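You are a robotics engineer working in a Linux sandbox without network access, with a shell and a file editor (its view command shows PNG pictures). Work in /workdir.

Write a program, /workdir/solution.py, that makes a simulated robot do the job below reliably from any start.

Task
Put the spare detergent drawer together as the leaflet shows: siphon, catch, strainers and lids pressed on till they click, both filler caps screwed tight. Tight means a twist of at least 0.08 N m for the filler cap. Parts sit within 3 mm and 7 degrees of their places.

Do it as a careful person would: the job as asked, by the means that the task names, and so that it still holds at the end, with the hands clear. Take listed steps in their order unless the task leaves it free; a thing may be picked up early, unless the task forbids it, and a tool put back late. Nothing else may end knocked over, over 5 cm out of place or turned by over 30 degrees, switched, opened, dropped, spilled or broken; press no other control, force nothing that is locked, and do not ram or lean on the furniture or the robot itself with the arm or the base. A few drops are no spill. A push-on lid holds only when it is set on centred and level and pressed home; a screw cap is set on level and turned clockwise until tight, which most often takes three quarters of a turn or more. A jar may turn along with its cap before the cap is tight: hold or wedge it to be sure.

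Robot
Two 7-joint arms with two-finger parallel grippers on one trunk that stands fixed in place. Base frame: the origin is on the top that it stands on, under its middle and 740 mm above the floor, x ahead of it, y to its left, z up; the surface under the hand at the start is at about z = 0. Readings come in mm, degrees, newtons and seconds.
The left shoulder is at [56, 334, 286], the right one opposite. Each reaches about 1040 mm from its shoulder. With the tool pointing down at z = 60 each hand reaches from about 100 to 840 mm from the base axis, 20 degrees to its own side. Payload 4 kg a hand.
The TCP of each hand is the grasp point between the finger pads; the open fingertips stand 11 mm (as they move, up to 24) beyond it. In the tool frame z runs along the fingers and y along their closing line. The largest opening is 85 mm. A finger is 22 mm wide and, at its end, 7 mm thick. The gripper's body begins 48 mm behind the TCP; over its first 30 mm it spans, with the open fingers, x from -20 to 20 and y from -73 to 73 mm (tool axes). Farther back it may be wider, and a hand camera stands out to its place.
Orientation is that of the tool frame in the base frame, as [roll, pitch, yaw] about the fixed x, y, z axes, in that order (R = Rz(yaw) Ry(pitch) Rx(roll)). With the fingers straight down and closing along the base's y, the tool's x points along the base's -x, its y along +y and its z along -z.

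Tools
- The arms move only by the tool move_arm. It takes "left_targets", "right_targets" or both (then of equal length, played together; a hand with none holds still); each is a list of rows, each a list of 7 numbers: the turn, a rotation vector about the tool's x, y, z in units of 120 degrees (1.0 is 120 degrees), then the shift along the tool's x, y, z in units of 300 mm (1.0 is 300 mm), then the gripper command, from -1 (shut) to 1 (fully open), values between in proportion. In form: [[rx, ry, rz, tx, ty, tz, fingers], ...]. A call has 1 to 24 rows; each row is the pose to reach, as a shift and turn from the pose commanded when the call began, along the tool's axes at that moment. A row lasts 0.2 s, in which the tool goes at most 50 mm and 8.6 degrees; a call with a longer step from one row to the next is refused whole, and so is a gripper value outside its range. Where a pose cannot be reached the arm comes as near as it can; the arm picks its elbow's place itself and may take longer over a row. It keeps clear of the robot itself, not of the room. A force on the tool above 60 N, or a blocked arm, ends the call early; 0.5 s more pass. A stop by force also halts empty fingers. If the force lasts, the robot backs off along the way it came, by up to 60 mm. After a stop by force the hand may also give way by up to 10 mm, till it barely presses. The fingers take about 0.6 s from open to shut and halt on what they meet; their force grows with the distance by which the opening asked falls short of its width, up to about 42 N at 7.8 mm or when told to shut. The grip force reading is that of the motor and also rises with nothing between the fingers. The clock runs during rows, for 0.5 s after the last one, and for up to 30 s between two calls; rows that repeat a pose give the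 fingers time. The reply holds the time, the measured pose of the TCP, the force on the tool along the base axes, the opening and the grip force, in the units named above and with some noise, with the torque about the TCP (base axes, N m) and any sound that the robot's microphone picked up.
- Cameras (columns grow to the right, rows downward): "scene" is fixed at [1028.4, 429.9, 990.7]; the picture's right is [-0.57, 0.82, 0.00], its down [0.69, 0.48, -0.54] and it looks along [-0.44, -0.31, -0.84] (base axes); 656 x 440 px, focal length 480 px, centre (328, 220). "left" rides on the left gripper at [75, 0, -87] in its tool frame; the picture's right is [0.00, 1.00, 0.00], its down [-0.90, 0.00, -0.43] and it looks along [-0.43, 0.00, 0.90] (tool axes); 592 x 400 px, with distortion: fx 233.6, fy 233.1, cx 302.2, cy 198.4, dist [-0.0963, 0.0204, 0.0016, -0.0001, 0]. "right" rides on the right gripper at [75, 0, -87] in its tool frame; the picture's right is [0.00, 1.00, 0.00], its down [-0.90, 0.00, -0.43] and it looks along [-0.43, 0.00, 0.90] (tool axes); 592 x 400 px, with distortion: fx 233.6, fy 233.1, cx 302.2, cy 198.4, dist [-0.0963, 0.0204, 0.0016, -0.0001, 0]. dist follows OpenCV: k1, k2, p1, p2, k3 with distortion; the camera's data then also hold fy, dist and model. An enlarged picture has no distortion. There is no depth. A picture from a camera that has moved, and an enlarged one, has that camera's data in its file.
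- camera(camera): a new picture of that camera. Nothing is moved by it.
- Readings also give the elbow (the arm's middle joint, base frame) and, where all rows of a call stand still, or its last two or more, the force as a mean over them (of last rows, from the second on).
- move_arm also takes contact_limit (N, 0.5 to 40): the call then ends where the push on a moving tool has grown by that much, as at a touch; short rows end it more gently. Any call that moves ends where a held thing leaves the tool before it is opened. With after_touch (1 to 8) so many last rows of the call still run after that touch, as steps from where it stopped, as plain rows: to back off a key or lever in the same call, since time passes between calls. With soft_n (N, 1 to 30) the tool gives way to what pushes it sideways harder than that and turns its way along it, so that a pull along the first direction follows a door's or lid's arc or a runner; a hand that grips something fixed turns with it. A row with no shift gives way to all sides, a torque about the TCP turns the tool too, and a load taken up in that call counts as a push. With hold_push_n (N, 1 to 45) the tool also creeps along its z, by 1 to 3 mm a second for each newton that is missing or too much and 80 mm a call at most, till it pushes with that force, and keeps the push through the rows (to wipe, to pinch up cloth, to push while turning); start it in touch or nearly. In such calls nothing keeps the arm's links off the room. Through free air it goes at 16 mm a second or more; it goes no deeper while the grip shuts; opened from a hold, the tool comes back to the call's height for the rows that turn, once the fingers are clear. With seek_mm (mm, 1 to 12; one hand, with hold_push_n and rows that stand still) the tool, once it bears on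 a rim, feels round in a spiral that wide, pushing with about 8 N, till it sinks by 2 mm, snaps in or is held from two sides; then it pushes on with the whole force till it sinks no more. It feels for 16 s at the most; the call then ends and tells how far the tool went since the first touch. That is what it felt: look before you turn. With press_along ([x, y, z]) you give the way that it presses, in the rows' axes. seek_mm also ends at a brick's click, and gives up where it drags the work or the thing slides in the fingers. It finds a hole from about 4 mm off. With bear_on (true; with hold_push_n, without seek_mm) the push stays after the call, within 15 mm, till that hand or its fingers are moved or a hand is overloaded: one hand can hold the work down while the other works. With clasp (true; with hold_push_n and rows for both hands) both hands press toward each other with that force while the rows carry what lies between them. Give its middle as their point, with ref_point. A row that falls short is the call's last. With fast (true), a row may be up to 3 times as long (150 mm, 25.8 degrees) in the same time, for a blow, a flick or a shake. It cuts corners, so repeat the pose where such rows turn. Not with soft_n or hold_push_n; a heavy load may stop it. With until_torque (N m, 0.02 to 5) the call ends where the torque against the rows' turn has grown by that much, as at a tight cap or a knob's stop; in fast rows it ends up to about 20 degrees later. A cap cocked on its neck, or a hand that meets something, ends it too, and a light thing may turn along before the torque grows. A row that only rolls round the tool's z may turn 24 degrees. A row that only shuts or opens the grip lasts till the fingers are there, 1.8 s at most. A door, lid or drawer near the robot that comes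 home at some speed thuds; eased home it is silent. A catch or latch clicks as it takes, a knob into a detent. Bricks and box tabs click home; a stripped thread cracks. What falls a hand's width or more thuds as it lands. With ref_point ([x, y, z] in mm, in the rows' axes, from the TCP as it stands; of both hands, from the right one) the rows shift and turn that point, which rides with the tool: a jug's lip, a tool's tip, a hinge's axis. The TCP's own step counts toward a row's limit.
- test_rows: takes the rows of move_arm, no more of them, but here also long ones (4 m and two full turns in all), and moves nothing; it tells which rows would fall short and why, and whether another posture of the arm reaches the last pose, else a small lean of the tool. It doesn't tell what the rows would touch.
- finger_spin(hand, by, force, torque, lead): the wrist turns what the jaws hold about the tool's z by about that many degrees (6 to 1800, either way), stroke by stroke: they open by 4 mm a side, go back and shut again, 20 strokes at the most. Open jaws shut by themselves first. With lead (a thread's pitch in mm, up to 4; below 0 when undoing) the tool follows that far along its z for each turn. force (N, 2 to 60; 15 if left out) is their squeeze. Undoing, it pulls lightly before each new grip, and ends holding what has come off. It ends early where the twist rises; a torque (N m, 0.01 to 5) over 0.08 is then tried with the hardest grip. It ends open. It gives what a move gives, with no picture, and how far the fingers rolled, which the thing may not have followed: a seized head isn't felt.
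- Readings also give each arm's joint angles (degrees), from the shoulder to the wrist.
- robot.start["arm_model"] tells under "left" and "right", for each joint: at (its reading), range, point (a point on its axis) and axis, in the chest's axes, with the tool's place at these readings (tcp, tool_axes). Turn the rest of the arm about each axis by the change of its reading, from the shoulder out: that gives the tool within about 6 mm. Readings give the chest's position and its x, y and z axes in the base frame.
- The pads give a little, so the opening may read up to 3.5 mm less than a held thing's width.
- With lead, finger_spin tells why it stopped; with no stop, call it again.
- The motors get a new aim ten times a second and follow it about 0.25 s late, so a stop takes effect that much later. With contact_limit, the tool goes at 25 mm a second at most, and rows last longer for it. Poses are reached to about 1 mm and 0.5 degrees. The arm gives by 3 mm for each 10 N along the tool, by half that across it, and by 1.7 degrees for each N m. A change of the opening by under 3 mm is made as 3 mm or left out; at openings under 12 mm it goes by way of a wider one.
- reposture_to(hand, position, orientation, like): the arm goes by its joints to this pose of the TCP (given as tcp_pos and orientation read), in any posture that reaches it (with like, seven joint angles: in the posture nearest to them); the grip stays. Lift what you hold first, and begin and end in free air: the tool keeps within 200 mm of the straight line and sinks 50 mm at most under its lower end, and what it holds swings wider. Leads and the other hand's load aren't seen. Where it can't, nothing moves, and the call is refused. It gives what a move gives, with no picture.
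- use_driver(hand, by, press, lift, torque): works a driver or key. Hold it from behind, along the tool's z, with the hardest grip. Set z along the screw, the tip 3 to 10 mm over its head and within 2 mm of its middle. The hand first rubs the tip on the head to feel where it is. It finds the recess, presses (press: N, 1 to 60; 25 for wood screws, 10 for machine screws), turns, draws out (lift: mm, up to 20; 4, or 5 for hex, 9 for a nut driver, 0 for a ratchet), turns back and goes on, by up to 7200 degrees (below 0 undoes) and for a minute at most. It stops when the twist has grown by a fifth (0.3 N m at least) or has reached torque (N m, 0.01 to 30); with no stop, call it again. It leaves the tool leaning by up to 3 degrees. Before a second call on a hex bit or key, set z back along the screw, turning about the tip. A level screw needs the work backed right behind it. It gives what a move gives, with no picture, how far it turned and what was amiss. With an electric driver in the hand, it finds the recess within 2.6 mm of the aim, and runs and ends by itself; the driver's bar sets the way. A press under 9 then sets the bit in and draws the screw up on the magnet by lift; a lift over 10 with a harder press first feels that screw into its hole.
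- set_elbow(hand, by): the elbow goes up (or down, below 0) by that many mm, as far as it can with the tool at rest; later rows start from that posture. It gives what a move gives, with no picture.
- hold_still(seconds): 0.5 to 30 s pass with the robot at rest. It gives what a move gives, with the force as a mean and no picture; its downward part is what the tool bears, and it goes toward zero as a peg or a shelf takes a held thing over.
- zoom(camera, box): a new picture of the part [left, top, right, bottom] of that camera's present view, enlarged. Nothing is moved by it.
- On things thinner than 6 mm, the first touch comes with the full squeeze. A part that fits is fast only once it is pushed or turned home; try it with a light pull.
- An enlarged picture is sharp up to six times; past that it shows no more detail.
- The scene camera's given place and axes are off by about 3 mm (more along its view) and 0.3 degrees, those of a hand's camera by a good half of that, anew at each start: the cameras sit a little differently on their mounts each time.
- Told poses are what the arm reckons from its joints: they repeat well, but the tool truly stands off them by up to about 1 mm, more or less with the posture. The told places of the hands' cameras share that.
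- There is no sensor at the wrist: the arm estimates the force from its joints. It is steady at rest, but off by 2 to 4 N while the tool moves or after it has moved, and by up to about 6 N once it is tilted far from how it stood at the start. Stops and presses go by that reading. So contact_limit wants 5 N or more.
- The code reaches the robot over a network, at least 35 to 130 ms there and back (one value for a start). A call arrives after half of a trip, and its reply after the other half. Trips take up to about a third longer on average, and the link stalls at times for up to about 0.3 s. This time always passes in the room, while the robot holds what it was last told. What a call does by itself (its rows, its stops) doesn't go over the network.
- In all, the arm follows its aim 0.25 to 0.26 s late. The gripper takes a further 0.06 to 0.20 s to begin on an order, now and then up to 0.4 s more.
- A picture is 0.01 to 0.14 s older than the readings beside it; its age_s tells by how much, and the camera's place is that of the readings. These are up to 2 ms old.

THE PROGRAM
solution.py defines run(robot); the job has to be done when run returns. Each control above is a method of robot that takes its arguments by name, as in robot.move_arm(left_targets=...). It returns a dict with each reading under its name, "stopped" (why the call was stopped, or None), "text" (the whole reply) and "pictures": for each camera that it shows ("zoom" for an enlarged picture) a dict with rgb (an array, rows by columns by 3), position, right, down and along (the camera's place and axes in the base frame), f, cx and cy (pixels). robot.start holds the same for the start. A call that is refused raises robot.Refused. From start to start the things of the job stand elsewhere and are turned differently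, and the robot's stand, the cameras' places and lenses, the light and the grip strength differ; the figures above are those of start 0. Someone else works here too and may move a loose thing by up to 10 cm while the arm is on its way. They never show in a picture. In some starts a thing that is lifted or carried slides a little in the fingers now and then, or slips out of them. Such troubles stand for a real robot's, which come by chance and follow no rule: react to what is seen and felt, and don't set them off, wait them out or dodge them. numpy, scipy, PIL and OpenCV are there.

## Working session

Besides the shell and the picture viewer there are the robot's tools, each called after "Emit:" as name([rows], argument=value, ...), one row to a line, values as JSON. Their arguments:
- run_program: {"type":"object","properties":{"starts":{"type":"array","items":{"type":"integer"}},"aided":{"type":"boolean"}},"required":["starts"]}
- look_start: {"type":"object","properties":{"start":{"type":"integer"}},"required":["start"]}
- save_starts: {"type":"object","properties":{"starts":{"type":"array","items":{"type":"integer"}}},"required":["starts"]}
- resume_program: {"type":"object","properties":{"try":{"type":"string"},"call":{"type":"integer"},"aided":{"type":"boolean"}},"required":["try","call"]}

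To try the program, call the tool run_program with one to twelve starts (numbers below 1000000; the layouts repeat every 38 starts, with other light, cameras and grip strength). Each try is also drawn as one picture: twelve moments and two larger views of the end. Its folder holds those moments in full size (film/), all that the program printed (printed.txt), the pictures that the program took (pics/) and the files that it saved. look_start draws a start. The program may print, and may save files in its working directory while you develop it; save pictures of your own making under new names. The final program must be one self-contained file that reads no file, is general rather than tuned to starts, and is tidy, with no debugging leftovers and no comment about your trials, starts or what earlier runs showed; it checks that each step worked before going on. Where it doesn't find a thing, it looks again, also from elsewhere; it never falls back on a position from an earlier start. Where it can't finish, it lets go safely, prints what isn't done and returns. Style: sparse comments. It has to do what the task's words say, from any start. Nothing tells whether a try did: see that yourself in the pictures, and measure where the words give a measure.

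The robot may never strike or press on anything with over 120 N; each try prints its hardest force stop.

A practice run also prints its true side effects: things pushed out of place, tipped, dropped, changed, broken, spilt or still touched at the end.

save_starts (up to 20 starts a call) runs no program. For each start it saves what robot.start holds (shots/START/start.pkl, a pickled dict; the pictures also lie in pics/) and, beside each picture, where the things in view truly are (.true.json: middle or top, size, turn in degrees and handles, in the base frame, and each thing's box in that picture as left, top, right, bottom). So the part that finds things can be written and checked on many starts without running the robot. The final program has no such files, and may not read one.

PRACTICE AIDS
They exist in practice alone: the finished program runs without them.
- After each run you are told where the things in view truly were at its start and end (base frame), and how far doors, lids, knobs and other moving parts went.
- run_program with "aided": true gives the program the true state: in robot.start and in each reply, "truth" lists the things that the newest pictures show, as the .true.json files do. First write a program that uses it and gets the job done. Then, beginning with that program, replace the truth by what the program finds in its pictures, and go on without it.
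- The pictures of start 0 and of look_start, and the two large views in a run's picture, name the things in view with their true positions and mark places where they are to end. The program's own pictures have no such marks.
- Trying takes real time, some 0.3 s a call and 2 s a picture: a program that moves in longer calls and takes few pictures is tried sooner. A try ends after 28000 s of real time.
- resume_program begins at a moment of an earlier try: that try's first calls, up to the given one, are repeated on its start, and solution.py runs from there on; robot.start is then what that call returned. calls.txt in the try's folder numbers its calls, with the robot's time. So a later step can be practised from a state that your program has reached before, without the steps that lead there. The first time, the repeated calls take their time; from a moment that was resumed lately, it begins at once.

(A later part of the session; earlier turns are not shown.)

View /tmp/m.png

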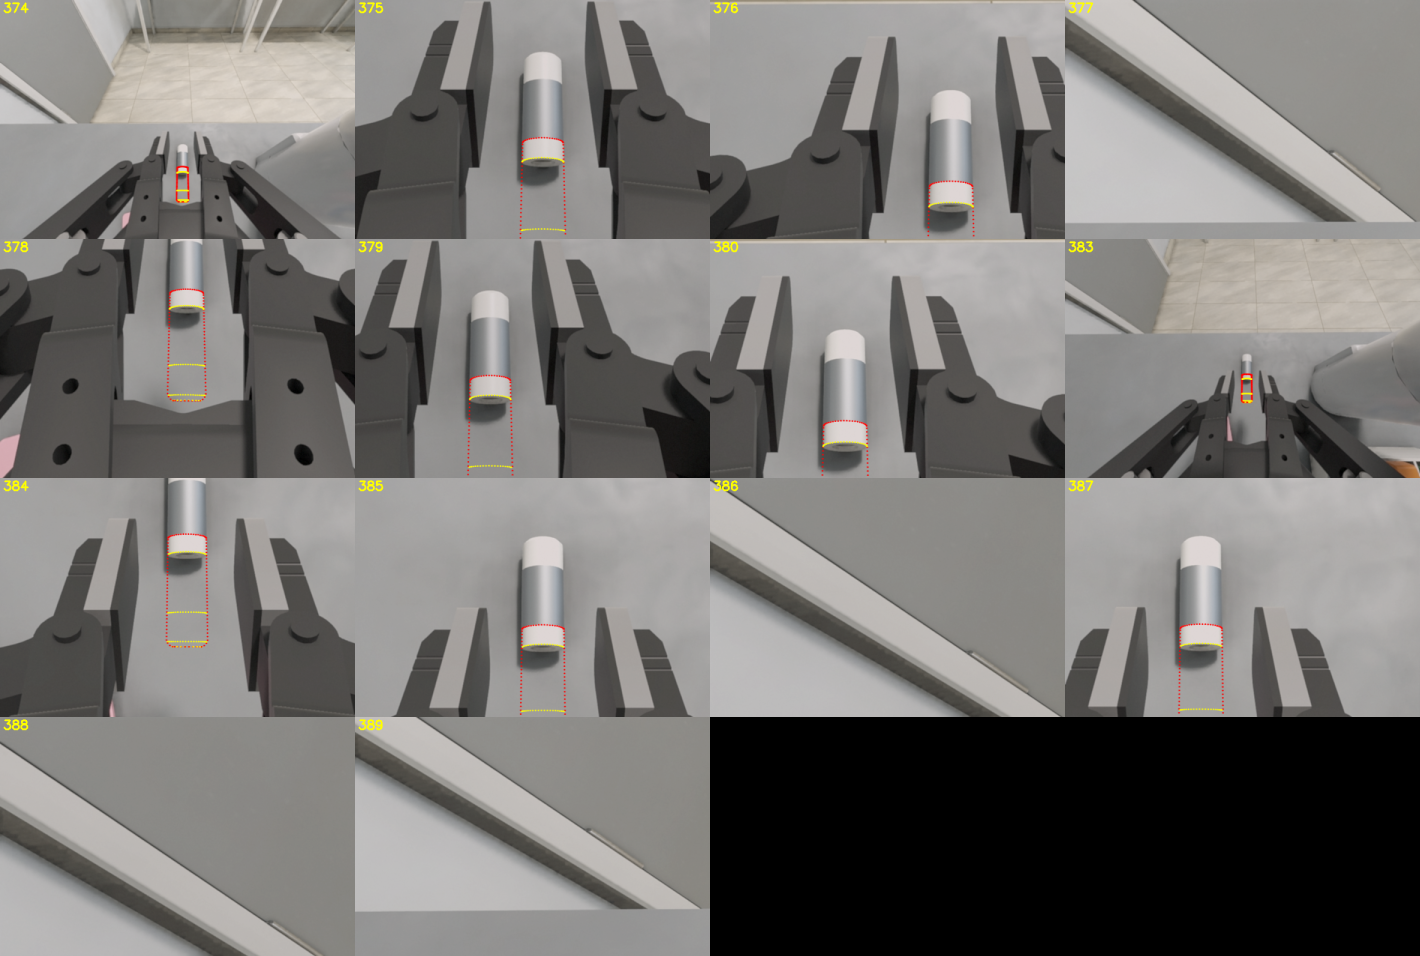

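```bash
cd /workdir && export OPENBLAS_NUM_THREADS=1; cat > /tmp/a.py <<'E'
exec(open('dev/off.py').read())
np.set_printoptions(precision=0,suppress=True,linewidth=200)
R='runs/033_start80'
A=state(R+'/state0371.pkl'); B=state(R+'/state0380.pkl'); p=A.parts[5]; h=A.hands[1]; h.q=B.hands[1].q; h.opening=B.hands[1].opening; h.other.q=B.hands[0].q; h.other.T=B.hands[0].T
it=iter(range(374,381))
def look(points=None):
    n=next(it); v=View(pic(R,n),h.mount,balance=h.balance); h.T=v.told@inverse(CAMERA); v.blockers=h.blockers()+h.other.blockers(); v.n=n; return v
h.look=look
def ident(self,t,views,T,*a,**k):
    F=_ident(self,t,views,T,*a,**k); print(views[0].n,apply(T,t.shape.middle),T[:2,2]*10,'->',apply(F.T,t.shape.middle),F.T[:2,2]*10,'s %.2f w %.2f n %.0f'%(F.score,F.worth,F.seen)); return F
Sight.identify=ident
A.scan(h,look(),[p])
E
python3 /tmp/a.py
```

```text
375 [  20. -497.    9.] [-10.   0.] -> [  20. -496.    9.] [-10.   0.] s 0.58 w 0.34 n 219
375 [  20. -497.    9.] [10. -0.] -> [  21. -496.    9.] [10. -0.] s 0.40 w 0.26 n 201
375 [  19. -496.    9.] [-10.   0.] -> [  20. -496.    9.] [-10.   0.] s 0.58 w 0.34 n 219
376 [  -4. -511.    9.] [ 3. 10.] -> [   3. -511.    9.] [ 0. 10.] s 0.17 w 0.08 n 118
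375 [  19. -496.    9.] [10. -0.] -> [  21. -496.    9.] [10. -0.] s 0.40 w 0.26 n 201
377 [-121. -835.    9.] [6. 8.] -> [-123. -840.    9.] [5. 8.] s 0.18 w 0.07 n 217
378 [  58. -496.    9.] [10. -0.] -> [  60. -496.    9.] [10. -0.] s 0.50 w 0.35 n 84
379 [  16. -484.    9.] [-7. -7.] -> [  15. -483.    9.] [-7. -7.] s 0.16 w 0.07 n 138
380 [  -8. -484.    9.] [ 7. -7.] -> [  -9. -483.    9.] [ 7. -7.] s 0.11 w 0.05 n 145
375 [  12. -507.    9.] [-6.  8.] -> [  11. -510.    9.] [-5.  9.] s 0.17 w 0.11 n 130
   scan right strainer of:-0.17 d=[40.  1.  0.] a=180
```

```bash
cd /workdir && cat > /tmp/p.py <<'E'
exec(open('dev/sub.py').read())
sub('src/c_vision.py',"""            if len(keep) < 4:
                continue
""","""            self.whole += length.sum()
            if len(keep) < 4:
                continue
""","        parts = []\n","        parts, self.whole = [], 0.0\n",
"""    def __init__(self, T, score=0.0, seen=0.0, covariance=None):
        self.T, self.score, self.seen, self.covariance = T, score, seen, covariance
        self.worth = 0.0
""","""    \"\"\"A pose, how well the edges in sight support it, and what share of the edges is in sight.\"\"\"

    def __init__(self, T, score=0.0, seen=0.0):
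        self.T, self.score, self.seen, self.worth = T, score, seen, 0.0
""","""    covariance = prior @ np.linalg.inv(information)[:size, :size] @ prior.T
""","","score, edges.length.sum() / len(views), covariance)","score, edges.length.sum() / edges.whole)",
"tint=None, others=(), wobble=0.0, search=True):","tint=None, others=(), wobble=0.0):","if search and reach >","if reach >")
sub('dev/spy.py',"n={F.seen:.0f}","n={F.seen:.2f}")
sub('src/h_sight.py',"key=lambda pair: -pair[0].worth):","key=lambda pair: -pair[0].worth * pair[0].seen ** 0.5):")
sub('src/e_hand.py','''    """A step did not go as planned."""
''','''    """A step did not go as planned."""


class Refusal(Trouble):
    """The robot would not make a move."""
''',"raise Trouble(f'{tool} was refused","raise Refusal(f'{tool} was refused","contextlib.suppress(Trouble)","contextlib.suppress(Refusal)",
"""else self.T
        return reply
""","""else self.T
        self.check_hold()
        self.other.check_hold()
        return reply

    def check_hold(self):
        if self.load and self.opening < self.held_width - 5:
            part, self.load = self.load, None
            if part.base is self:
                part.forget()
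            raise Trouble(f'the {part.name} has slipped from the {self.name} hand')
""")
between('src/i_job.py',"""        for hand in self.hands:
            if hand.load:
                hand.feel""","    def bring","""        part.mishaps += 1
        for hand in self.hands:
            with contextlib.suppress(Trouble):
                if hand.load:
                    hand.feel(hand.aim, stay=3)
            with contextlib.suppress(Trouble):
                self.rise(hand)

""")
sub('src/i_job.py',"""        aside, per_newton = np.zeros(3), np.zeros(3)
""","""        inward = (hand.arm.shoulder - start) * (1, 1, 0) / 750
        aside, per_newton = np.zeros(3), 0.2 * inward * (inward @ inward)
""","(hand.force - rest) / 7","(hand.force - rest) / 6")
E
python3 /tmp/p.py; grep -n "covariance\|search=" src/*.py; python3 dev/build.py dev/spy.py runs/028_start89/$(cd runs/028_start89; grep -o "#[0-9]* insert strainer" log.txt | head -1 | awk '{printf "state%04d.pkl", substr($1,2)}') /tmp/f1.py dev/e14.py; grep "insert\|slide" runs/028_start89/log.txt | grep -v fit; cat /tmp/fast/*.txt | grep -v "^The drawer" | cut -c1-150
```

```text
  70.8 #117 insert powder flap
 161.3 #168 insert release catch
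 269.4 #231 insert siphon cap
 321.8 #282 insert detergent tank
 356.7 #313 insert softener tank
 500.7 #413 insert strainer of the detergent tank
 576.2 #467 insert strainer of the softener tank
 615.4 #500 insert detergent lid
 649.7 #535 insert softener lid
 673.6 #557 slide_drawer
 706.8 #584 insert filler cap of the detergent lid
 818.3 #644 insert filler cap of the softener lid
 953.0 #708 insert drawer front
0 time 460 cpu 24 not in: []
CRASH
1 time 2 cpu 1 not in: ['powder flap', 'release catch', 'siphon cap', 'detergent tank', 'softener tank', 'strainer of the detergent tank', 'strainer o
10 time 439 cpu 31 not in: []
   short left [False] [-12.8] [11.]
   short right [ True] [49.4] [-0.]
11 time 487 cpu 42 not in: []
12 time 461 cpu 26 not in: []
13 time 497 cpu 52 not in: []
   short left [ True] [30.9] [-2.2]
   short left [ True] [30.9] [-2.2]
   short left [ True] [30.9] [-2.2]
   short left [ True] [30.9] [-2.2]
   short right [ True] [25.6] [-2.2]
   short right [ True] [25.6] [-2.2]
   short right [ True] [25.6] [-2.2]
   short right [ True] [25.6] [-2.2]
   short right [ True] [31.] [-1.3]
   short right [ True] [31.] [-1.3]
   short left [ True] [36.2] [-2.9]
   short left [ True] [36.2] [-2.9]
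   short right [ True] [32.1] [-1.3]
   short right [ True] [32.1] [-1.3]
   short left [ True] [19.1] [-2.9]
   short left [ True] [19.1] [-2.9]
   short left [ True] [28.6] [-2.6]
   short left [ True] [28.6] [-2.6]
Stopped: the left hand did not arrive: out of reach.
Not done: powder flap, release catch, siphon cap, detergent tank, softener tank, strainer of the detergent tank, strainer of the softener tank, deterg
14 time 110 cpu 9 not in: ['powder flap', 'release catch', 'siphon cap', 'detergent tank', 'softener tank', 'strainer of the detergent tank', 'straine
15 time 478 cpu 26 not in: []
CRASH
16 time 292 cpu 18 not in: ['softener lid', 'filler cap of the detergent lid', 'filler cap of the softener lid', 'drawer front']
17 time 414 cpu 23 not in: []
CRASH
18 time 84 cpu 6 not in: ['siphon cap', 'detergent tank', 'softener tank', 'strainer of the detergent tank', 'strainer of the softener tank', 'deterge
   short left [False] [8.5] [11.]
19 time 479 cpu 22 not in: []
2 time 438 cpu 48 not in: []
20 time 440 cpu 27 not in: []
21 time 466 cpu 30 not in: []
22 time 444 cpu 29 not in: []
23 time 449 cpu 57 not in: []
24 time 456 cpu 53 not in: []
25 time 456 cpu 28 not in: []
26 time 442 cpu 29 not in: []
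CRASH
27 time 3 cpu 1 not in: ['powder flap', 'release catch', 'siphon cap', 'detergent tank', 'softener tank', 'strainer of the detergent tank', 'strainer 
   short left [ True] [50.1] [-2.]
   short left [ True] [50.1] [-2.]
   short left [ True] [20.6] [-1.2]
   short left [ True] [20.6] [-1.2]
   short left [ True] [50.1] [-2.]
   short left [ True] [50.1] [-2.]
   short left [ True] [20.6] [-1.2]
   short left [ True] [20.6] [-1.2]
   short left [ True] [33.9] [-1.2]
   short left [ True] [33.9] [-1.2]
   short left [ True] [33.9] [-1.2]
   short left [ True] [33.9] [-1.2]
   short left [ True] [20.6] [-1.2]
   short left [ True] [20.6] [-1.2]
   short left [ True] [36.6] [-3.3]
   short left [ True] [36.6] [-3.3]
   short left [ True] [50.1] [-2.]
   short left [ True] [50.1] [-2.]
Stopped: the left hand did not arrive: out of reach.
Not done: strainer of the detergent tank, strainer of the softener tank, detergent lid, softener lid, filler cap of the detergent lid, filler cap of t
28 time 277 cpu 142 not in: ['strainer of the detergent tank', 'strainer of the softener tank', 'detergent lid', 'softener lid', 'filler cap of the de
CRASH
29 time 2 cpu 1 not in: ['powder flap', 'release catch', 'siphon cap', 'detergent tank', 'softener tank', 'strainer of the detergent tank', 'strainer 
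CRASH
3 time 2 cpu 1 not in: ['powder flap', 'release catch', 'siphon cap', 'detergent tank', 'softener tank', 'strainer of the detergent tank', 'strainer o
30 time 483 cpu 58 not in: []
CRASH
31 time 2 cpu 1 not in: ['powder flap', 'release catch', 'siphon cap', 'detergent tank', 'softener tank', 'strainer of the detergent tank', 'strainer 
   short left [False] [-20.9] [11.]
32 time 425 cpu 22 not in: []
   short left [ True] [26.4] [-2.5]
   short left [ True] [26.4] [-2.5]
   short left [ True] [42.8] [-2.5]
   short left [ True] [42.8] [-2.5]
   short right [ True] [23.2] [-1.2]
   short right [ True] [23.2] [-1.2]
   short left [ True] [26.9] [-2.4]
   short left [ True] [26.9] [-2.4]
   short left [ True] [21.9] [-1.3]
   short left [ True] [21.9] [-1.3]
   short right [ True] [32.5] [-1.2]
   short right [ True] [32.5] [-1.2]
   short left [ True] [7.4] [-1.2]
   short left [ True] [7.4] [-1.2]
   short left [ True] [8.6] [-1.2]
   short left [ True] [8.6] [-1.2]
   short right [ True] [32.5] [-1.2]
   short right [ True] [32.5] [-1.2]
Stopped: the right hand did not arrive: out of reach.
Not done: powder flap, release catch, siphon cap, detergent tank, softener tank, strainer of the detergent tank, strainer of the softener tank, deterg
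33 time 120 cpu 8 not in: ['powder flap', 'release catch', 'siphon cap', 'detergent tank', 'softener tank', 'strainer of the detergent tank', 'straine
   short left [ True] [12.2] [-3.8]
   short left [ True] [12.2] [-3.8]
   short right [ True] [42.7] [-1.]
   short right [ True] [42.7] [-1.]
   short right [ True] [15.3] [-2.8]
   short right [ True] [15.3] [-2.8]
34 time 518 cpu 103 not in: []
35 time 478 cpu 37 not in: []
36 time 467 cpu 22 not in: []
CRASH
37 time 274 cpu 36 not in: ['detergent lid', 'softener lid', 'filler cap of the detergent lid', 'filler cap of the softener lid', 'drawer front']
   short left [False] [3.5] [11.]
CRASH
4 time 2 cpu 1 not in: ['powder flap', 'release catch', 'siphon cap', 'detergent tank', 'softener tank', 'strainer of the detergent tank', 'strainer o
CRASH
5 time 2 cpu 1 not in: ['powder flap', 'release catch', 'siphon cap', 'detergent tank', 'softener tank', 'strainer of the detergent tank', 'strainer o
6 time 416 cpu 24 not in: []
7 time 430 cpu 25 not in: []
8 time 427 cpu 26 not in: []
9 time 436 cpu 27 not in: []
```

Emit:
resume_program(try="028_start89", call=413)

```text
start 89: the program ran to its end; ended at 532 s after 24 calls; force stops 0; side effects: none; picture: runs/034_start89/film.png
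truly, at the start (base frame, mm): detergent drawer tray middle [289.0, 324.0, 23.0], turned -86.0 degrees; powder flap middle [403.0, 512.0, 32.0], turned -100.0 degrees; drawer front middle [413.0, 72.0, 37.0], turned 101.0 degrees; detergent tank middle [296.0, 608.0, 30.0], turned -156.0 degrees; softener tank middle [284.0, 58.0, 30.0], turned 78.0 degrees; siphon cap middle [60.0, 100.0, 11.0], turned -55.0 degrees; release catch middle [310.0, 455.0, 9.0], turned 91.0 degrees; strainer middle [200.0, 503.0, 9.0], turned -110.0 degrees; detergent tank lid middle [103.0, 582.0, 11.0], turned 14.0 degrees; filler cap middle [492.0, 557.0, 8.0], turned -53.0 degrees; strainer middle [304.0, 186.0, 9.0], turned -44.0 degrees; softener tank lid middle [430.0, -102.0, 11.0], turned 104.0 degrees; filler cap middle [127.0, 13.0, 8.0], turned 4.0 degrees; catch block middle [428.0, 630.0, 9.0], turned -90.0 degrees; leaflet middle [623.0, 263.0, 133.0], turned -82.0 degrees; dish brush middle [648.0, 830.0, 20.0], turned -82.0 degrees
truly, at the end (base frame, mm): detergent drawer tray middle [286.0, 324.0, 23.0], turned -85.0 degrees; powder flap middle [283.0, 323.0, 36.0], turned -85.0 degrees; drawer front middle [413.0, 72.0, 37.0], turned 101.0 degrees; detergent tank middle [289.0, 380.0, 34.0], turned -85.0 degrees; softener tank middle [272.0, 266.0, 34.0], turned 95.0 degrees; siphon cap middle [370.0, 274.0, 36.0], turned -175.0 degrees; release catch middle [382.0, 332.0, 45.0], turned 94.0 degrees; strainer middle [289.0, 380.0, 32.0], turned -70.0 degrees; detergent tank lid middle [103.0, 582.0, 11.0], turned 14.0 degrees; filler cap middle [492.0, 557.0, 8.0], turned -53.0 degrees; strainer middle [304.0, 186.0, 9.0], turned -44.0 degrees; softener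 tank lid middle [430.0, -102.0, 11.0], turned 104.0 degrees; filler cap middle [127.0, 13.0, 8.0], turned 4.0 degrees; catch block middle [428.0, 630.0, 9.0], turned -90.0 degrees; leaflet middle [623.0, 263.0, 133.0], turned -82.0 degrees
```

```bash
cd /workdir && ./lg 034 130 | grep -v "fit.* drawer\|fit.* load"; cat > dev/e15.py <<'E'
def run(robot):
    job=restore(robot,STATE)
    def bp(self,waiting): return twisted(self.tray.T,np.r_[65,0,0,0,0,np.radians(-8)],self.tray.middle)
    Job.better_place=bp
    job.slide_drawer()
    Job.better_place=lambda self,w: twisted(self.tray.T,np.r_[0,0,0,0,0,np.radians(-32)],self.tray.middle)
    job.slide_drawer()
E
grep "#.* take release" runs/028_start60/log.txt; python3 dev/build.py dev/spy.py runs/028_start60/$(grep -o "#[0-9]* take release" runs/028_start60/log.txt | head -1 | awk '{printf "state%04d.pkl", substr($1,2)}') dev/e15.py
```

```text
 0.0 #413 insert strainer of the detergent tank
 0.0 #413 make_way left
 518.1 #425 cont=6 off [0.1 0.3 8.1] F [-1 -0.6 1.6] M [-0.02, 0.0, 0.14] o 17.2
 519.2 #426 cont=8 off [-0.6 0.4 2.7] F [-0.9 -3.4 4.9] M [-0.02, 0.23, 0.04] o 17.2
 520.6 #427 press_on_top right strainer of the detergent tank
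 525.7 #431 press right
 527.6 #432 hold=12 off [288.7 383.1 82.9] F [ 0.3 -1.6 11.4] M [0.07, 0.42, 0.06] o 0.0
 529.6 #433 move_arm {'heard': 'snap'}
 529.6 #433 hold=20 off [288 383.6 82 ] F [-0.4 -4.9 19.8] M [-0.02, 0.27, 0.04] o 0.0
 531.0 #434 hold=8 off [288.2 383.9 82.2] F [ 0.1 -3.2 8.6] M [0.08, 0.38, 0.03] o 0.0
  68.6 #96 take release catch cost 11 left
```

Emit:
resume_program(try="028_start60", call=96)

```text
start 60: the program ran to its end; ended at 100 s after 24 calls; force stops 0; side effects: none; picture: runs/035_start60/film.png
truly, at the start (base frame, mm): detergent drawer tray middle [325.0, 0.0, 23.0], turned -90.0 degrees; powder flap middle [567.0, 311.0, 32.0], turned -133.0 degrees; drawer front middle [430.0, -283.0, 37.0], turned 69.0 degrees; detergent tank middle [340.0, 144.0, 30.0], turned -93.0 degrees; softener tank middle [370.0, -137.0, 30.0], turned 100.0 degrees; siphon cap middle [240.0, -363.0, 11.0], turned 154.0 degrees; release catch middle [266.0, 350.0, 9.0], turned 96.0 degrees; strainer middle [481.0, 51.0, 9.0], turned 169.0 degrees; detergent tank lid middle [252.0, 229.0, 11.0], turned 92.0 degrees; filler cap middle [407.0, 265.0, 8.0], turned 31.0 degrees; strainer middle [495.0, -122.0, 9.0], turned -53.0 degrees; softener tank lid middle [202.0, -255.0, 11.0], turned -75.0 degrees; filler cap middle [226.0, -451.0, 8.0], turned -166.0 degrees; leaflet middle [636.0, -37.0, 133.0], turned -91.0 degrees; catch block middle [428.0, 330.0, 9.0], turned -90.0 degrees
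truly, at the end (base frame, mm): detergent drawer tray middle [390.0, -1.0, 23.0], turned -127.0 degrees; powder flap middle [388.0, 1.0, 36.0], turned -128.0 degrees; drawer front middle [430.0, -283.0, 37.0], turned 69.0 degrees; detergent tank middle [341.0, 148.0, 30.0], turned -92.0 degrees; softener tank middle [358.0, -157.0, 30.0], turned 89.0 degrees; siphon cap middle [240.0, -363.0, 11.0], turned 154.0 degrees; release catch middle [266.0, 350.0, 9.0], turned 96.0 degrees; strainer middle [546.0, 26.0, 9.0], turned 153.0 degrees; detergent tank lid middle [252.0, 229.0, 11.0], turned 92.0 degrees; filler cap middle [407.0, 265.0, 8.0], turned 31.0 degrees; strainer middle [493.0, -124.0, 9.0], turned -142.0 degrees; softener tank lid middle [202.0, -255.0, 11.0], turned -75.0 degrees; filler cap middle [226.0, -451.0, 8.0], turned -166.0 degrees; leaflet middle [654.0, -41.0, 133.0], turned -94.0 degrees; catch block middle [428.0, 330.0, 9.0], turned -90.0 degrees
```

```bash
cd /workdir && cat > /tmp/p.py <<'E'
exec(open('dev/sub.py').read())
sub('src/i_job.py',"if failures > 8:","if failures > 12:")
sub('dev/fake.py',"        s.room=Room(","""        for t in s.parts:
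            if not t.known: t.put(shifted(t.kind.rests[0],s.tray.middle*(1,1,0))); s.free(t); s.all.append(t)
        s.room=Room(""")
E
python3 /tmp/p.py; python3 dev/build.py dev/spy.py dev/e9.py; rm -rf /tmp/src_036; cp -r src /tmp/src_036; nohup ./fastall 1 3 4 5 16 18 27 29 31 37 $(seq 38 75) >/dev/null 2>&1 &
```

```text
(no output)
```

Emit:
run_program(starts=[115,116,117,118,123,125,128,133,142,144,147,148])

```text
start 115: the program ran to its end; ended at 928 s after 696 calls; force stops 0; side effects: none; picture: runs/036_start115/film.png
truly, at the start (base frame, mm): detergent drawer tray middle [331.0, -46.0, 23.0], turned -149.0 degrees; powder flap middle [137.0, 72.0, 32.0], turned 83.0 degrees; drawer front middle [494.0, -345.0, 37.0], turned -96.0 degrees; detergent tank middle [260.0, 309.0, 30.0], turned 81.0 degrees; softener tank middle [355.0, -248.0, 30.0], turned -80.0 degrees; siphon cap middle [314.0, -551.0, 11.0], turned -60.0 degrees; release catch middle [322.0, 210.0, 9.0], turned -87.0 degrees; strainer middle [573.0, 206.0, 9.0], turned -140.0 degrees; detergent tank lid middle [326.0, 137.0, 11.0], turned -92.0 degrees; filler cap middle [101.0, 196.0, 8.0], turned 105.0 degrees; strainer middle [155.0, -379.0, 9.0], turned 7.0 degrees; softener tank lid middle [283.0, -385.0, 11.0], turned -95.0 degrees; filler cap middle [405.0, -459.0, 8.0], turned -115.0 degrees; catch block middle [428.0, 230.0, 9.0], turned -90.0 degrees; leaflet middle [651.0, -56.0, 133.0], turned -92.0 degrees; dish brush middle [648.0, 430.0, 20.0], turned -82.0 degrees
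truly, at the end (base frame, mm): detergent drawer tray middle [331.0, -59.0, 23.0], turned -157.0 degrees; powder flap middle [331.0, -57.0, 36.0], turned 23.0 degrees; drawer front middle [286.0, 47.0, 38.0], turned -157.0 degrees; detergent tank middle [386.0, -44.0, 34.0], turned 23.0 degrees; softener tank middle [272.0, -65.0, 34.0], turned -158.0 degrees; siphon cap middle [310.0, -155.0, 36.0], turned 112.0 degrees; release catch middle [368.0, -149.0, 45.0], turned 23.0 degrees; strainer middle [386.0, -44.0, 32.0], turned 113.0 degrees; detergent tank lid middle [386.0, -44.0, 69.0], turned -157.0 degrees; filler cap middle [272.0, -65.0, 78.0], turned -67.0 degrees; softener tank lid middle [272.0, -65.0, 69.0], turned -158.0 degrees; filler cap middle [386.0, -44.0, 78.0], turned 119.0 degrees; catch block middle [428.0, 230.0, 9.0], turned -90.0 degrees; leaflet middle [651.0, -56.0, 133.0], turned -92.0 degrees
The drawer is put together.

start 116: the program ran to its end; ended at 815 s after 596 calls; force stops 0; side effects: none; picture: runs/036_start116/film.png
truly, at the start (base frame, mm): detergent drawer tray middle [318.0, -85.0, 23.0], turned -85.0 degrees; powder flap middle [420.0, 155.0, 32.0], turned 42.0 degrees; drawer front middle [550.0, -394.0, 37.0], turned -80.0 degrees; detergent tank middle [262.0, 55.0, 30.0], turned -88.0 degrees; softener tank middle [290.0, -235.0, 30.0], turned -83.0 degrees; siphon cap middle [76.0, -237.0, 11.0], turned 164.0 degrees; release catch middle [306.0, 319.0, 9.0], turned -21.0 degrees; strainer middle [479.0, 242.0, 9.0], turned 21.0 degrees; detergent tank lid middle [235.0, 148.0, 11.0], turned -100.0 degrees; filler cap middle [534.0, 309.0, 8.0], turned 108.0 degrees; strainer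 middle [319.0, -389.0, 9.0], turned -69.0 degrees; softener tank lid middle [222.0, -515.0, 11.0], turned 59.0 degrees; filler cap middle [184.0, -376.0, 8.0], turned 18.0 degrees; catch block middle [428.0, 230.0, 9.0], turned -90.0 degrees; leaflet middle [609.0, -47.0, 133.0], turned -100.0 degrees; dish brush middle [648.0, 430.0, 20.0], turned -82.0 degrees
truly, at the end (base frame, mm): detergent drawer tray middle [325.0, -89.0, 23.0], turned -93.0 degrees; powder flap middle [323.0, -89.0, 36.0], turned 87.0 degrees; drawer front middle [210.0, -83.0, 38.0], turned -93.0 degrees; detergent tank middle [335.0, -33.0, 34.0], turned -93.0 degrees; softener tank middle [304.0, -144.0, 34.0], turned -93.0 degrees; siphon cap middle [402.0, -149.0, 36.0], turned 73.0 degrees; release catch middle [422.0, -94.0, 45.0], turned 88.0 degrees; strainer middle [335.0, -33.0, 32.0], turned 87.0 degrees; detergent tank lid middle [335.0, -33.0, 69.0], turned -93.0 degrees; filler cap middle [335.0, -33.0, 78.0], turned -105.0 degrees; softener tank lid middle [304.0, -144.0, 69.0], turned -94.0 degrees; filler cap middle [304.0, -144.0, 78.0], turned 149.0 degrees; catch block middle [428.0, 230.0, 9.0], turned -90.0 degrees; leaflet middle [609.0, -47.0, 133.0], turned -100.0 degrees; dish brush middle [648.0, 430.0, 20.0], turned -82.0 degrees
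The drawer is put together.

start 117: the program ran to its end; ended at 773 s after 622 calls; force stops 0; side effects: none; picture: runs/036_start117/film.png
truly, at the start (base frame, mm): detergent drawer tray middle [299.0, 71.0, 23.0], turned -91.0 degrees; powder flap middle [273.0, 439.0, 32.0], turned -28.0 degrees; drawer front middle [443.0, -126.0, 37.0], turned -91.0 degrees; detergent tank middle [325.0, 245.0, 30.0], turned -114.0 degrees; softener tank middle [356.0, -163.0, 30.0], turned 17.0 degrees; siphon cap middle [224.0, -89.0, 11.0], turned -156.0 degrees; release catch middle [493.0, 320.0, 9.0], turned -21.0 degrees; strainer middle [288.0, 365.0, 9.0], turned -110.0 degrees; detergent tank lid middle [128.0, 144.0, 11.0], turned 167.0 degrees; filler cap middle [485.0, 220.0, 8.0], turned -94.0 degrees; strainer middle [124.0, -131.0, 9.0], turned -99.0 degrees; softener tank lid middle [382.0, -373.0, 11.0], turned 166.0 degrees; filler cap middle [231.0, -216.0, 8.0], turned -36.0 degrees; dish brush middle [648.0, 580.0, 20.0], turned -82.0 degrees; leaflet middle [650.0, 45.0, 133.0], turned -90.0 degrees; catch block middle [428.0, 380.0, 9.0], turned -90.0 degrees
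truly, at the end (base frame, mm): detergent drawer tray middle [308.0, 74.0, 23.0], turned -95.0 degrees; powder flap middle [306.0, 74.0, 36.0], turned -95.0 degrees; drawer front middle [193.0, 85.0, 38.0], turned -95.0 degrees; detergent tank middle [321.0, 129.0, 34.0], turned -96.0 degrees; softener tank middle [285.0, 19.0, 34.0], turned 84.0 degrees; siphon cap middle [382.0, 10.0, 36.0], turned 69.0 degrees; release catch middle [405.0, 65.0, 45.0], turned 85.0 degrees; strainer middle [321.0, 129.0, 32.0], turned 74.0 degrees; detergent tank lid middle [321.0, 129.0, 69.0], turned 84.0 degrees; filler cap middle [321.0, 129.0, 78.0], turned 125.0 degrees; softener tank lid middle [285.0, 19.0, 69.0], turned -96.0 degrees; filler cap middle [285.0, 19.0, 78.0], turned 124.0 degrees; catch block middle [428.0, 380.0, 9.0], turned -90.0 degrees; leaflet middle [650.0, 45.0, 133.0], turned -90.0 degrees
The drawer is put together.

start 118: the program ran to its end; ended at 852 s after 657 calls; force stops 0; side effects: none; picture: runs/036_start118/film.png
truly, at the start (base frame, mm): detergent drawer tray middle [257.0, -317.0, 23.0], turned 90.0 degrees; powder flap middle [447.0, -125.0, 32.0], turned 16.0 degrees; drawer front middle [456.0, -573.0, 37.0], turned -79.0 degrees; detergent tank middle [268.0, -156.0, 30.0], turned -107.0 degrees; softener tank middle [226.0, -451.0, 30.0], turned 84.0 degrees; siphon cap middle [370.0, -532.0, 11.0], turned 170.0 degrees; release catch middle [460.0, -58.0, 9.0], turned 49.0 degrees; strainer middle [351.0, 12.0, 9.0], turned -169.0 degrees; detergent tank lid middle [149.0, 123.0, 11.0], turned 74.0 degrees; filler cap middle [432.0, 113.0, 8.0], turned 83.0 degrees; strainer middle [119.0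, -662.0, 9.0], turned 128.0 degrees; softener tank lid middle [161.0, -541.0, 11.0], turned 103.0 degrees; filler cap middle [292.0, -556.0, 8.0], turned -4.0 degrees; leaflet middle [630.0, -412.0, 133.0], turned -94.0 degrees; catch block middle [428.0, 30.0, 9.0], turned -90.0 degrees; dish brush middle [648.0, 230.0, 20.0], turned -82.0 degrees
truly, at the end (base frame, mm): detergent drawer tray middle [292.0, -317.0, 23.0], turned 103.0 degrees; powder flap middle [293.0, -317.0, 36.0], turned 103.0 degrees; drawer front middle [404.0, -292.0, 38.0], turned 103.0 degrees; detergent tank middle [297.0, -374.0, 34.0], turned -78.0 degrees; softener tank middle [298.0, -258.0, 34.0], turned 103.0 degrees; siphon cap middle [201.0, -280.0, 36.0], turned 25.0 degrees; release catch middle [197.0, -338.0, 45.0], turned 102.0 degrees; strainer middle [298.0, -258.0, 32.0], turned 13.0 degrees; detergent tank lid middle [297.0, -374.0, 69.0], turned -78.0 degrees; filler cap middle [298.0, -258.0, 78.0], turned -89.0 degrees; softener tank lid middle [298.0, -258.0, 69.0], turned -78.0 degrees; filler cap middle [297.0, -374.0, 78.0], turned -112.0 degrees; leaflet middle [630.0, -412.0, 133.0], turned -94.0 degrees; dish brush middle [648.0, 230.0, 20.0], turned -82.0 degrees; catch block middle [428.0, 30.0, 9.0], turned -90.0 degrees
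The drawer is put together.

start 123: the program ran to its end; ended at 830 s after 590 calls; force stops 0; side effects: none; picture: runs/036_start123/film.png
truly, at the start (base frame, mm): detergent drawer tray middle [310.0, -96.0, 23.0], turned 101.0 degrees; powder flap middle [449.0, 110.0, 32.0], turned 114.0 degrees; drawer front middle [462.0, -397.0, 37.0], turned 107.0 degrees; detergent tank middle [294.0, 52.0, 30.0], turned -87.0 degrees; softener tank middle [322.0, -269.0, 30.0], turned -89.0 degrees; siphon cap middle [16.0, -415.0, 11.0], turned 102.0 degrees; release catch middle [365.0, 177.0, 9.0], turned 122.0 degrees; strainer middle [491.0, 205.0, 9.0], turned 78.0 degrees; detergent tank lid middle [199.0, 177.0, 11.0], turned -106.0 degrees; filler cap middle [486.0, -25.0, 8.0], turned -109.0 degrees; strainer middle [473.0, -206.0, 9.0], turned -46.0 degrees; softener tank lid middle [241.0, -358.0, 11.0], turned 75.0 degrees; filler cap middle [360.0, -423.0, 8.0], turned -12.0 degrees; catch block middle [428.0, 230.0, 9.0], turned -90.0 degrees; leaflet middle [647.0, -87.0, 133.0], turned -86.0 degrees
truly, at the end (base frame, mm): detergent drawer tray middle [312.0, -95.0, 23.0], turned 95.0 degrees; powder flap middle [314.0, -95.0, 36.0], turned 95.0 degrees; drawer front middle [427.0, -86.0, 38.0], turned 95.0 degrees; detergent tank middle [309.0, -152.0, 34.0], turned -85.0 degrees; softener tank middle [326.0, -38.0, 34.0], turned -86.0 degrees; siphon cap middle [228.0, -46.0, 36.0], turned -145.0 degrees; release catch middle [216.0, -103.0, 45.0], turned -85.0 degrees; strainer middle [326.0, -38.0, 32.0], turned -86.0 degrees; detergent tank lid middle [309.0, -152.0, 69.0], turned -85.0 degrees; filler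 cap middle [326.0, -38.0, 78.0], turned 77.0 degrees; strainer middle [309.0, -152.0, 32.0], turned 95.0 degrees; softener tank lid middle [326.0, -38.0, 69.0], turned 94.0 degrees; filler cap middle [309.0, -152.0, 78.0], turned -106.0 degrees; leaflet middle [647.0, -87.0, 133.0], turned -86.0 degrees; catch block middle [428.0, 230.0, 9.0], turned -90.0 degrees; dish brush middle [648.0, 430.0, 20.0], turned -82.0 degrees
The drawer is put together.

start 125: the program ran to its end; ended at 851 s after 636 calls; force stops 0; side effects: none; picture: runs/036_start125/film.png
truly, at the start (base frame, mm): detergent drawer tray middle [263.0, -230.0, 23.0], turned -87.0 degrees; powder flap middle [369.0, -13.0, 32.0], turned 79.0 degrees; drawer front middle [424.0, -350.0, 37.0], turned -100.0 degrees; detergent tank middle [222.0, -76.0, 30.0], turned -94.0 degrees; softener tank middle [249.0, -445.0, 30.0], turned -101.0 degrees; siphon cap middle [516.0, -559.0, 11.0], turned 116.0 degrees; release catch middle [46.0, 84.0, 9.0], turned 139.0 degrees; strainer middle [424.0, -37.0, 9.0], turned -47.0 degrees; detergent tank lid middle [211.0, 64.0, 11.0], turned 74.0 degrees; filler cap middle [460.0, 40.0, 8.0], turned 5.0 degrees; strainer middle [320.0, -367.0, 9.0], turned -55.0 degrees; softener tank lid middle [19.0, -495.0, 11.0], turned 150.0 degrees; filler cap middle [122.0, -630.0, 8.0], turned 109.0 degrees; catch block middle [378.0, 80.0, 9.0], turned -90.0 degrees; leaflet middle [592.0, -213.0, 133.0], turned -94.0 degrees; dish brush middle [598.0, 280.0, 20.0], turned -82.0 degrees
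truly, at the end (base frame, mm): detergent drawer tray middle [261.0, -222.0, 23.0], turned -93.0 degrees; powder flap middle [259.0, -222.0, 36.0], turned 87.0 degrees; drawer front middle [146.0, -215.0, 38.0], turned -93.0 degrees; detergent tank middle [272.0, -166.0, 34.0], turned -93.0 degrees; softener tank middle [239.0, -276.0, 34.0], turned -93.0 degrees; siphon cap middle [338.0, -283.0, 36.0], turned -4.0 degrees; release catch middle [358.0, -227.0, 45.0], turned -93.0 degrees; strainer middle [272.0, -166.0, 32.0], turned -4.0 degrees; detergent tank lid middle [272.0, -166.0, 69.0], turned 87.0 degrees; filler cap middle [272.0, -166.0, 78.0], turned -52.0 degrees; strainer middle [239.0, -276.0, 32.0], turned -25.0 degrees; softener tank lid middle [239.0, -276.0, 69.0], turned -94.0 degrees; filler cap middle [239.0, -276.0, 78.0], turned 160.0 degrees; catch block middle [378.0, 80.0, 9.0], turned -90.0 degrees; leaflet middle [592.0, -213.0, 133.0], turned -94.0 degrees
The drawer is put together.

start 128: the program ran to its end; ended at 807 s after 604 calls; force stops 0; side effects: none; picture: runs/036_start128/film.png
truly, at the start (base frame, mm): detergent drawer tray middle [312.0, -32.0, 23.0], turned -91.0 degrees; powder flap middle [86.0, -34.0, 32.0], turned -174.0 degrees; drawer front middle [506.0, -402.0, 37.0], turned 82.0 degrees; detergent tank middle [320.0, 111.0, 30.0], turned -88.0 degrees; softener tank middle [225.0, -184.0, 30.0], turned 110.0 degrees; siphon cap middle [388.0, -185.0, 11.0], turned 144.0 degrees; release catch middle [259.0, 295.0, 9.0], turned 153.0 degrees; strainer middle [311.0, 375.0, 9.0], turned -78.0 degrees; detergent tank lid middle [276.0, 222.0, 11.0], turned -84.0 degrees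; filler cap middle [590.0, 253.0, 8.0], turned 180.0 degrees; strainer middle [383.0, -253.0, 9.0], turned 93.0 degrees; softener tank lid middle [278.0, -330.0, 11.0], turned -107.0 degrees; filler cap middle [405.0, -456.0, 8.0], turned 69.0 degrees; leaflet middle [567.0, -63.0, 133.0], turned -92.0 degrees; catch block middle [428.0, 280.0, 9.0], turned -90.0 degrees; dish brush middle [648.0, 480.0, 20.0], turned -82.0 degrees
truly, at the end (base frame, mm): detergent drawer tray middle [307.0, -31.0, 23.0], turned -96.0 degrees; powder flap middle [305.0, -30.0, 36.0], turned -96.0 degrees; drawer front middle [192.0, -17.0, 38.0], turned -96.0 degrees; detergent tank middle [321.0, 25.0, 34.0], turned -97.0 degrees; softener tank middle [283.0, -84.0, 34.0], turned 83.0 degrees; siphon cap middle [380.0, -95.0, 36.0], turned 159.0 degrees; release catch middle [403.0, -41.0, 45.0], turned -96.0 degrees; strainer middle [321.0, 25.0, 32.0], turned 173.0 degrees; detergent tank lid middle [321.0, 25.0, 69.0], turned -97.0 degrees; filler cap middle [321.0, 25.0, 78.0], turned -52.0 degrees; strainer middle [283.0, -84.0, 32.0], turned 83.0 degrees; softener tank lid middle [283.0, -84.0, 69.0], turned -97.0 degrees; filler cap middle [283.0, -84.0, 78.0], turned -43.0 degrees; catch block middle [428.0, 280.0, 9.0], turned -90.0 degrees; leaflet middle [567.0, -63.0, 133.0], turned -92.0 degrees; dish brush middle [648.0, 480.0, 20.0], turned -82.0 degrees
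The drawer is put together.

start 133: the program ran to its end; ended at 891 s after 701 calls; force stops 0; side effects: none; picture: runs/036_start133/film.png
truly, at the start (base frame, mm): detergent drawer tray middle [283.0, -342.0, 23.0], turned -90.0 degrees; powder flap middle [281.0, 60.0, 32.0], turned -60.0 degrees; drawer front middle [373.0, -540.0, 37.0], turned -90.0 degrees; detergent tank middle [131.0, -191.0, 30.0], turned 94.0 degrees; softener tank middle [28.0, -470.0, 30.0], turned 48.0 degrees; siphon cap middle [295.0, -551.0, 11.0], turned 32.0 degrees; release catch middle [48.0, -77.0, 9.0], turned -132.0 degrees; strainer middle [423.0, -139.0, 9.0], turned -36.0 degrees; detergent tank lid middle [260.0, -91.0, 11.0], turned 89.0 degrees; filler cap middle [438.0, 13.0, 8.0], turned 176.0 degrees; strainer middle [257.0, -741.0, 9.0], turned 32.0 degrees; softener tank lid middle [166.0, -607.0, 11.0], turned 96.0 degrees; filler cap middle [435.0, -557.0, 8.0], turned -143.0 degrees; leaflet middle [598.0, -401.0, 133.0], turned -90.0 degrees; catch block middle [378.0, -20.0, 9.0], turned -90.0 degrees; dish brush middle [598.0, 180.0, 20.0], turned -82.0 degrees
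truly, at the end (base frame, mm): detergent drawer tray middle [336.0, -354.0, 23.0], turned -87.0 degrees; powder flap middle [334.0, -354.0, 36.0], turned -86.0 degrees; drawer front middle [221.0, -360.0, 38.0], turned -87.0 degrees; detergent tank middle [341.0, -297.0, 34.0], turned -87.0 degrees; softener tank middle [322.0, -411.0, 34.0], turned 92.0 degrees; siphon cap middle [419.0, -406.0, 36.0], turned -72.0 degrees; release catch middle [433.0, -349.0, 45.0], turned 93.0 degrees; strainer middle [341.0, -297.0, 32.0], turned -87.0 degrees; detergent tank lid middle [341.0, -297.0, 69.0], turned 93.0 degrees; filler cap middle [341.0, -297.0, 78.0], turned -75.0 degrees; softener tank lid middle [322.0, -411.0, 69.0], turned 92.0 degrees; filler cap middle [322.0, -411.0, 78.0], turned 23.0 degrees; leaflet middle [598.0, -401.0, 133.0], turned -90.0 degrees; catch block middle [378.0, -20.0, 9.0], turned -90.0 degrees; dish brush middle [598.0, 180.0, 20.0], turned -82.0 degrees
The drawer is put together.

start 142: the program ran to its end; ended at 1224 s after 1002 calls; force stops 0; side effects: none; picture: runs/036_start142/film.png
truly, at the start (base frame, mm): detergent drawer tray middle [269.0, -337.0, 23.0], turned -94.0 degrees; powder flap middle [59.0, -84.0, 32.0], turned -124.0 degrees; drawer front middle [448.0, -380.0, 37.0], turned -98.0 degrees; detergent tank middle [269.0, -186.0, 30.0], turned -79.0 degrees; softener tank middle [307.0, -579.0, 30.0], turned 157.0 degrees; siphon cap middle [159.0, -705.0, 11.0], turned 19.0 degrees; release catch middle [355.0, -105.0, 9.0], turned 18.0 degrees; strainer middle [-17.0, -86.0, 9.0], turned 87.0 degrees; detergent tank lid middle [210.0, 61.0, 11.0], turned -25.0 degrees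; filler cap middle [22.0, -199.0, 8.0], turned 98.0 degrees; strainer middle [279.0, -766.0, 9.0], turned 7.0 degrees; softener tank lid middle [78.0, -591.0, 11.0], turned -145.0 degrees; filler cap middle [444.0, -708.0, 8.0], turned 169.0 degrees; leaflet middle [610.0, -319.0, 133.0], turned -90.0 degrees; catch block middle [378.0, -20.0, 9.0], turned -90.0 degrees; dish brush middle [598.0, 180.0, 20.0], turned -82.0 degrees
truly, at the end (base frame, mm): detergent drawer tray middle [300.0, -316.0, 23.0], turned -115.0 degrees; powder flap middle [298.0, -315.0, 36.0], turned 65.0 degrees; drawer front middle [448.0, -380.0, 37.0], turned -98.0 degrees; detergent tank middle [331.0, -268.0, 34.0], turned -115.0 degrees; softener tank middle [259.0, -359.0, 34.0], turned -115.0 degrees; siphon cap middle [349.0, -401.0, 36.0], turned -107.0 degrees; release catch middle [388.0, -357.0, 45.0], turned 65.0 degrees; detergent tank lid middle [331.0, -268.0, 69.0], turned -115.0 degrees; filler cap middle [331.0, -268.0, 78.0], turned -32.0 degrees; softener tank lid middle [259.0, -359.0, 69.0], turned -115.0 degrees; filler cap middle [444.0, -708.0, 8.0], turned 169.0 degrees; leaflet middle [610.0, -319.0, 133.0], turned -90.0 degrees; catch block middle [378.0, -20.0, 9.0], turned -90.0 degrees
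Stopped: the filler cap of the softener lid does not get to its place.
Not done: filler cap of the softener lid, drawer front.

start 144: the program ran to its end; ended at 841 s after 638 calls; force stops 0; side effects: none; picture: runs/036_start144/film.png
truly, at the start (base frame, mm): detergent drawer tray middle [325.0, 0.0, 23.0], turned -90.0 degrees; powder flap middle [236.0, 366.0, 32.0], turned -120.0 degrees; drawer front middle [475.0, -89.0, 37.0], turned -94.0 degrees; detergent tank middle [330.0, 154.0, 30.0], turned -88.0 degrees; softener tank middle [194.0, -195.0, 30.0], turned -34.0 degrees; siphon cap middle [387.0, -327.0, 11.0], turned 120.0 degrees; release catch middle [558.0, 163.0, 9.0], turned 103.0 degrees; strainer middle [134.0, 230.0, 9.0], turned 133.0 degrees; detergent tank lid middle [276.0, 264.0, 11.0], turned 108.0 degrees; filler cap middle [505.0, 301.0, 8.0], turned -136.0 degrees; strainer middle [153.0, -321.0, 9.0], turned -74.0 degrees; softener tank lid middle [361.0, -214.0, 11.0], turned 122.0 degrees; filler cap middle [284.0, -412.0, 8.0], turned 46.0 degrees; catch block middle [428.0, 330.0, 9.0], turned -90.0 degrees; leaflet middle [651.0, -88.0, 133.0], turned -93.0 degrees
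truly, at the end (base frame, mm): detergent drawer tray middle [320.0, -1.0, 23.0], turned -95.0 degrees; powder flap middle [317.0, -1.0, 36.0], turned -95.0 degrees; drawer front middle [205.0, 10.0, 38.0], turned -95.0 degrees; detergent tank middle [332.0, 54.0, 34.0], turned -95.0 degrees; softener tank middle [296.0, -55.0, 34.0], turned -95.0 degrees; siphon cap middle [394.0, -63.0, 36.0], turned 161.0 degrees; release catch middle [416.0, -9.0, 45.0], turned -95.0 degrees; detergent tank lid middle [332.0, 54.0, 69.0], turned 85.0 degrees; filler cap middle [332.0, 54.0, 78.0], turned 9.0 degrees; softener tank lid middle [296.0, -55.0, 69.0], turned 85.0 degrees; filler cap middle [296.0, -55.0, 78.0], turned -135.0 degrees; catch block middle [428.0, 330.0, 9.0], turned -90.0 degrees; dish brush middle [648.0, 530.0, 20.0], turned -82.0 degrees
The drawer is put together.

start 147: the program ran to its end; ended at 940 s after 779 calls; force stops 6, the hardest at 99 N; side effects: none; picture: runs/036_start147/film.png
truly, at the start (base frame, mm): detergent drawer tray middle [284.0, -197.0, 23.0], turned -86.0 degrees; powder flap middle [92.0, -14.0, 32.0], turned 42.0 degrees; drawer front middle [410.0, -520.0, 37.0], turned 13.0 degrees; detergent tank middle [326.0, -35.0, 30.0], turned -87.0 degrees; softener tank middle [299.0, -345.0, 30.0], turned -86.0 degrees; siphon cap middle [253.0, -504.0, 11.0], turned -97.0 degrees; release catch middle [213.0, 192.0, 9.0], turned -61.0 degrees; strainer middle [222.0, 113.0, 9.0], turned -72.0 degrees; detergent tank lid middle [304.0, 38.0, 11.0], turned -90.0 degrees; filler cap middle [161.0, -13.0, 8.0], turned 17.0 degrees; strainer middle [240.0, -620.0, 9.0], turned 3.0 degrees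; softener tank lid middle [159.0, -429.0, 11.0], turned -165.0 degrees; filler cap middle [479.0, -317.0, 8.0], turned -124.0 degrees; leaflet middle [646.0, -120.0, 133.0], turned -87.0 degrees; catch block middle [428.0, 130.0, 9.0], turned -90.0 degrees; dish brush middle [648.0, 330.0, 20.0], turned -82.0 degrees
truly, at the end (base frame, mm): detergent drawer tray middle [240.0, -185.0, 23.0], turned -80.0 degrees; powder flap middle [239.0, -186.0, 36.0], turned 100.0 degrees; drawer front middle [410.0, -520.0, 37.0], turned 13.0 degrees; detergent tank middle [237.0, -129.0, 34.0], turned -80.0 degrees; softener tank middle [233.0, -244.0, 34.0], turned -80.0 degrees; siphon cap middle [329.0, -226.0, 36.0], turned -79.0 degrees; strainer middle [120.0, -100.0, 24.0], turned 45.0 degrees; detergent tank lid middle [304.0, 38.0, 11.0], turned -90.0 degrees; filler cap middle [479.0, -317.0, 8.0], turned -124.0 degrees; catch block middle [428.0, 130.0, 9.0], turned -90.0 degrees
Stopped: the left hand did not arrive: out of reach.
Not done: strainer of the detergent tank, strainer of the softener tank, detergent lid, softener lid, filler cap of the detergent lid, filler cap of the softener lid, drawer front.

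start 148: the program ran to its end; ended at 977 s after 775 calls; force stops 4, the hardest at 103 N; side effects: none; picture: runs/036_start148/film.png
truly, at the start (base frame, mm): detergent drawer tray middle [309.0, 122.0, 23.0], turned -89.0 degrees; powder flap middle [90.0, 421.0, 32.0], turned 9.0 degrees; drawer front middle [443.0, -231.0, 37.0], turned -85.0 degrees; detergent tank middle [319.0, 270.0, 30.0], turned -91.0 degrees; softener tank middle [146.0, -105.0, 30.0], turned 96.0 degrees; siphon cap middle [274.0, -28.0, 11.0], turned 103.0 degrees; release catch middle [499.0, 174.0, 9.0], turned -57.0 degrees; strainer middle [192.0, 519.0, 9.0], turned -169.0 degrees; detergent tank lid middle [334.0, 343.0, 11.0], turned -92.0 degrees; filler cap middle [409.0, 538.0, 8.0], turned -82.0 degrees; strainer middle [118.0, 11.0, 9.0], turned -99.0 degrees; softener tank lid middle [309.0, -294.0, 11.0], turned 172.0 degrees; filler cap middle [119.0, -256.0, 8.0], turned -159.0 degrees; catch block middle [428.0, 430.0, 9.0], turned -90.0 degrees; dish brush middle [648.0, 630.0, 20.0], turned -82.0 degrees; leaflet middle [646.0, 179.0, 133.0], turned -87.0 degrees
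truly, at the end (base frame, mm): detergent drawer tray middle [310.0, 127.0, 23.0], turned -88.0 degrees; powder flap middle [308.0, 127.0, 36.0], turned -89.0 degrees; drawer front middle [443.0, -231.0, 37.0], turned -85.0 degrees; detergent tank middle [317.0, 183.0, 34.0], turned 92.0 degrees; softener tank middle [294.0, 71.0, 34.0], turned 91.0 degrees; siphon cap middle [392.0, 73.0, 36.0], turned -179.0 degrees; release catch middle [407.0, 129.0, 45.0], turned -89.0 degrees; strainer middle [341.0, -60.0, 24.0], turned 150.0 degrees; detergent tank lid middle [334.0, 343.0, 11.0], turned -92.0 degrees; filler cap middle [409.0, 538.0, 8.0], turned -82.0 degrees; strainer middle [118.0, 11.0, 9.0], turned -99.0 degrees; softener tank lid middle [309.0, -294.0, 11.0], turned 172.0 degrees; filler cap middle [119.0, -256.0, 8.0], turned -159.0 degrees; leaflet middle [646.0, 179.0, 133.0], turned -87.0 degrees; catch block middle [428.0, 430.0, 9.0], turned -90.0 degrees
Stopped: the strainer of the detergent tank does not get to its place.
Not done: strainer of the detergent tank, strainer of the softener tank, detergent lid, softener lid, filler cap of the detergent lid, filler cap of the softener lid, drawer front.
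```

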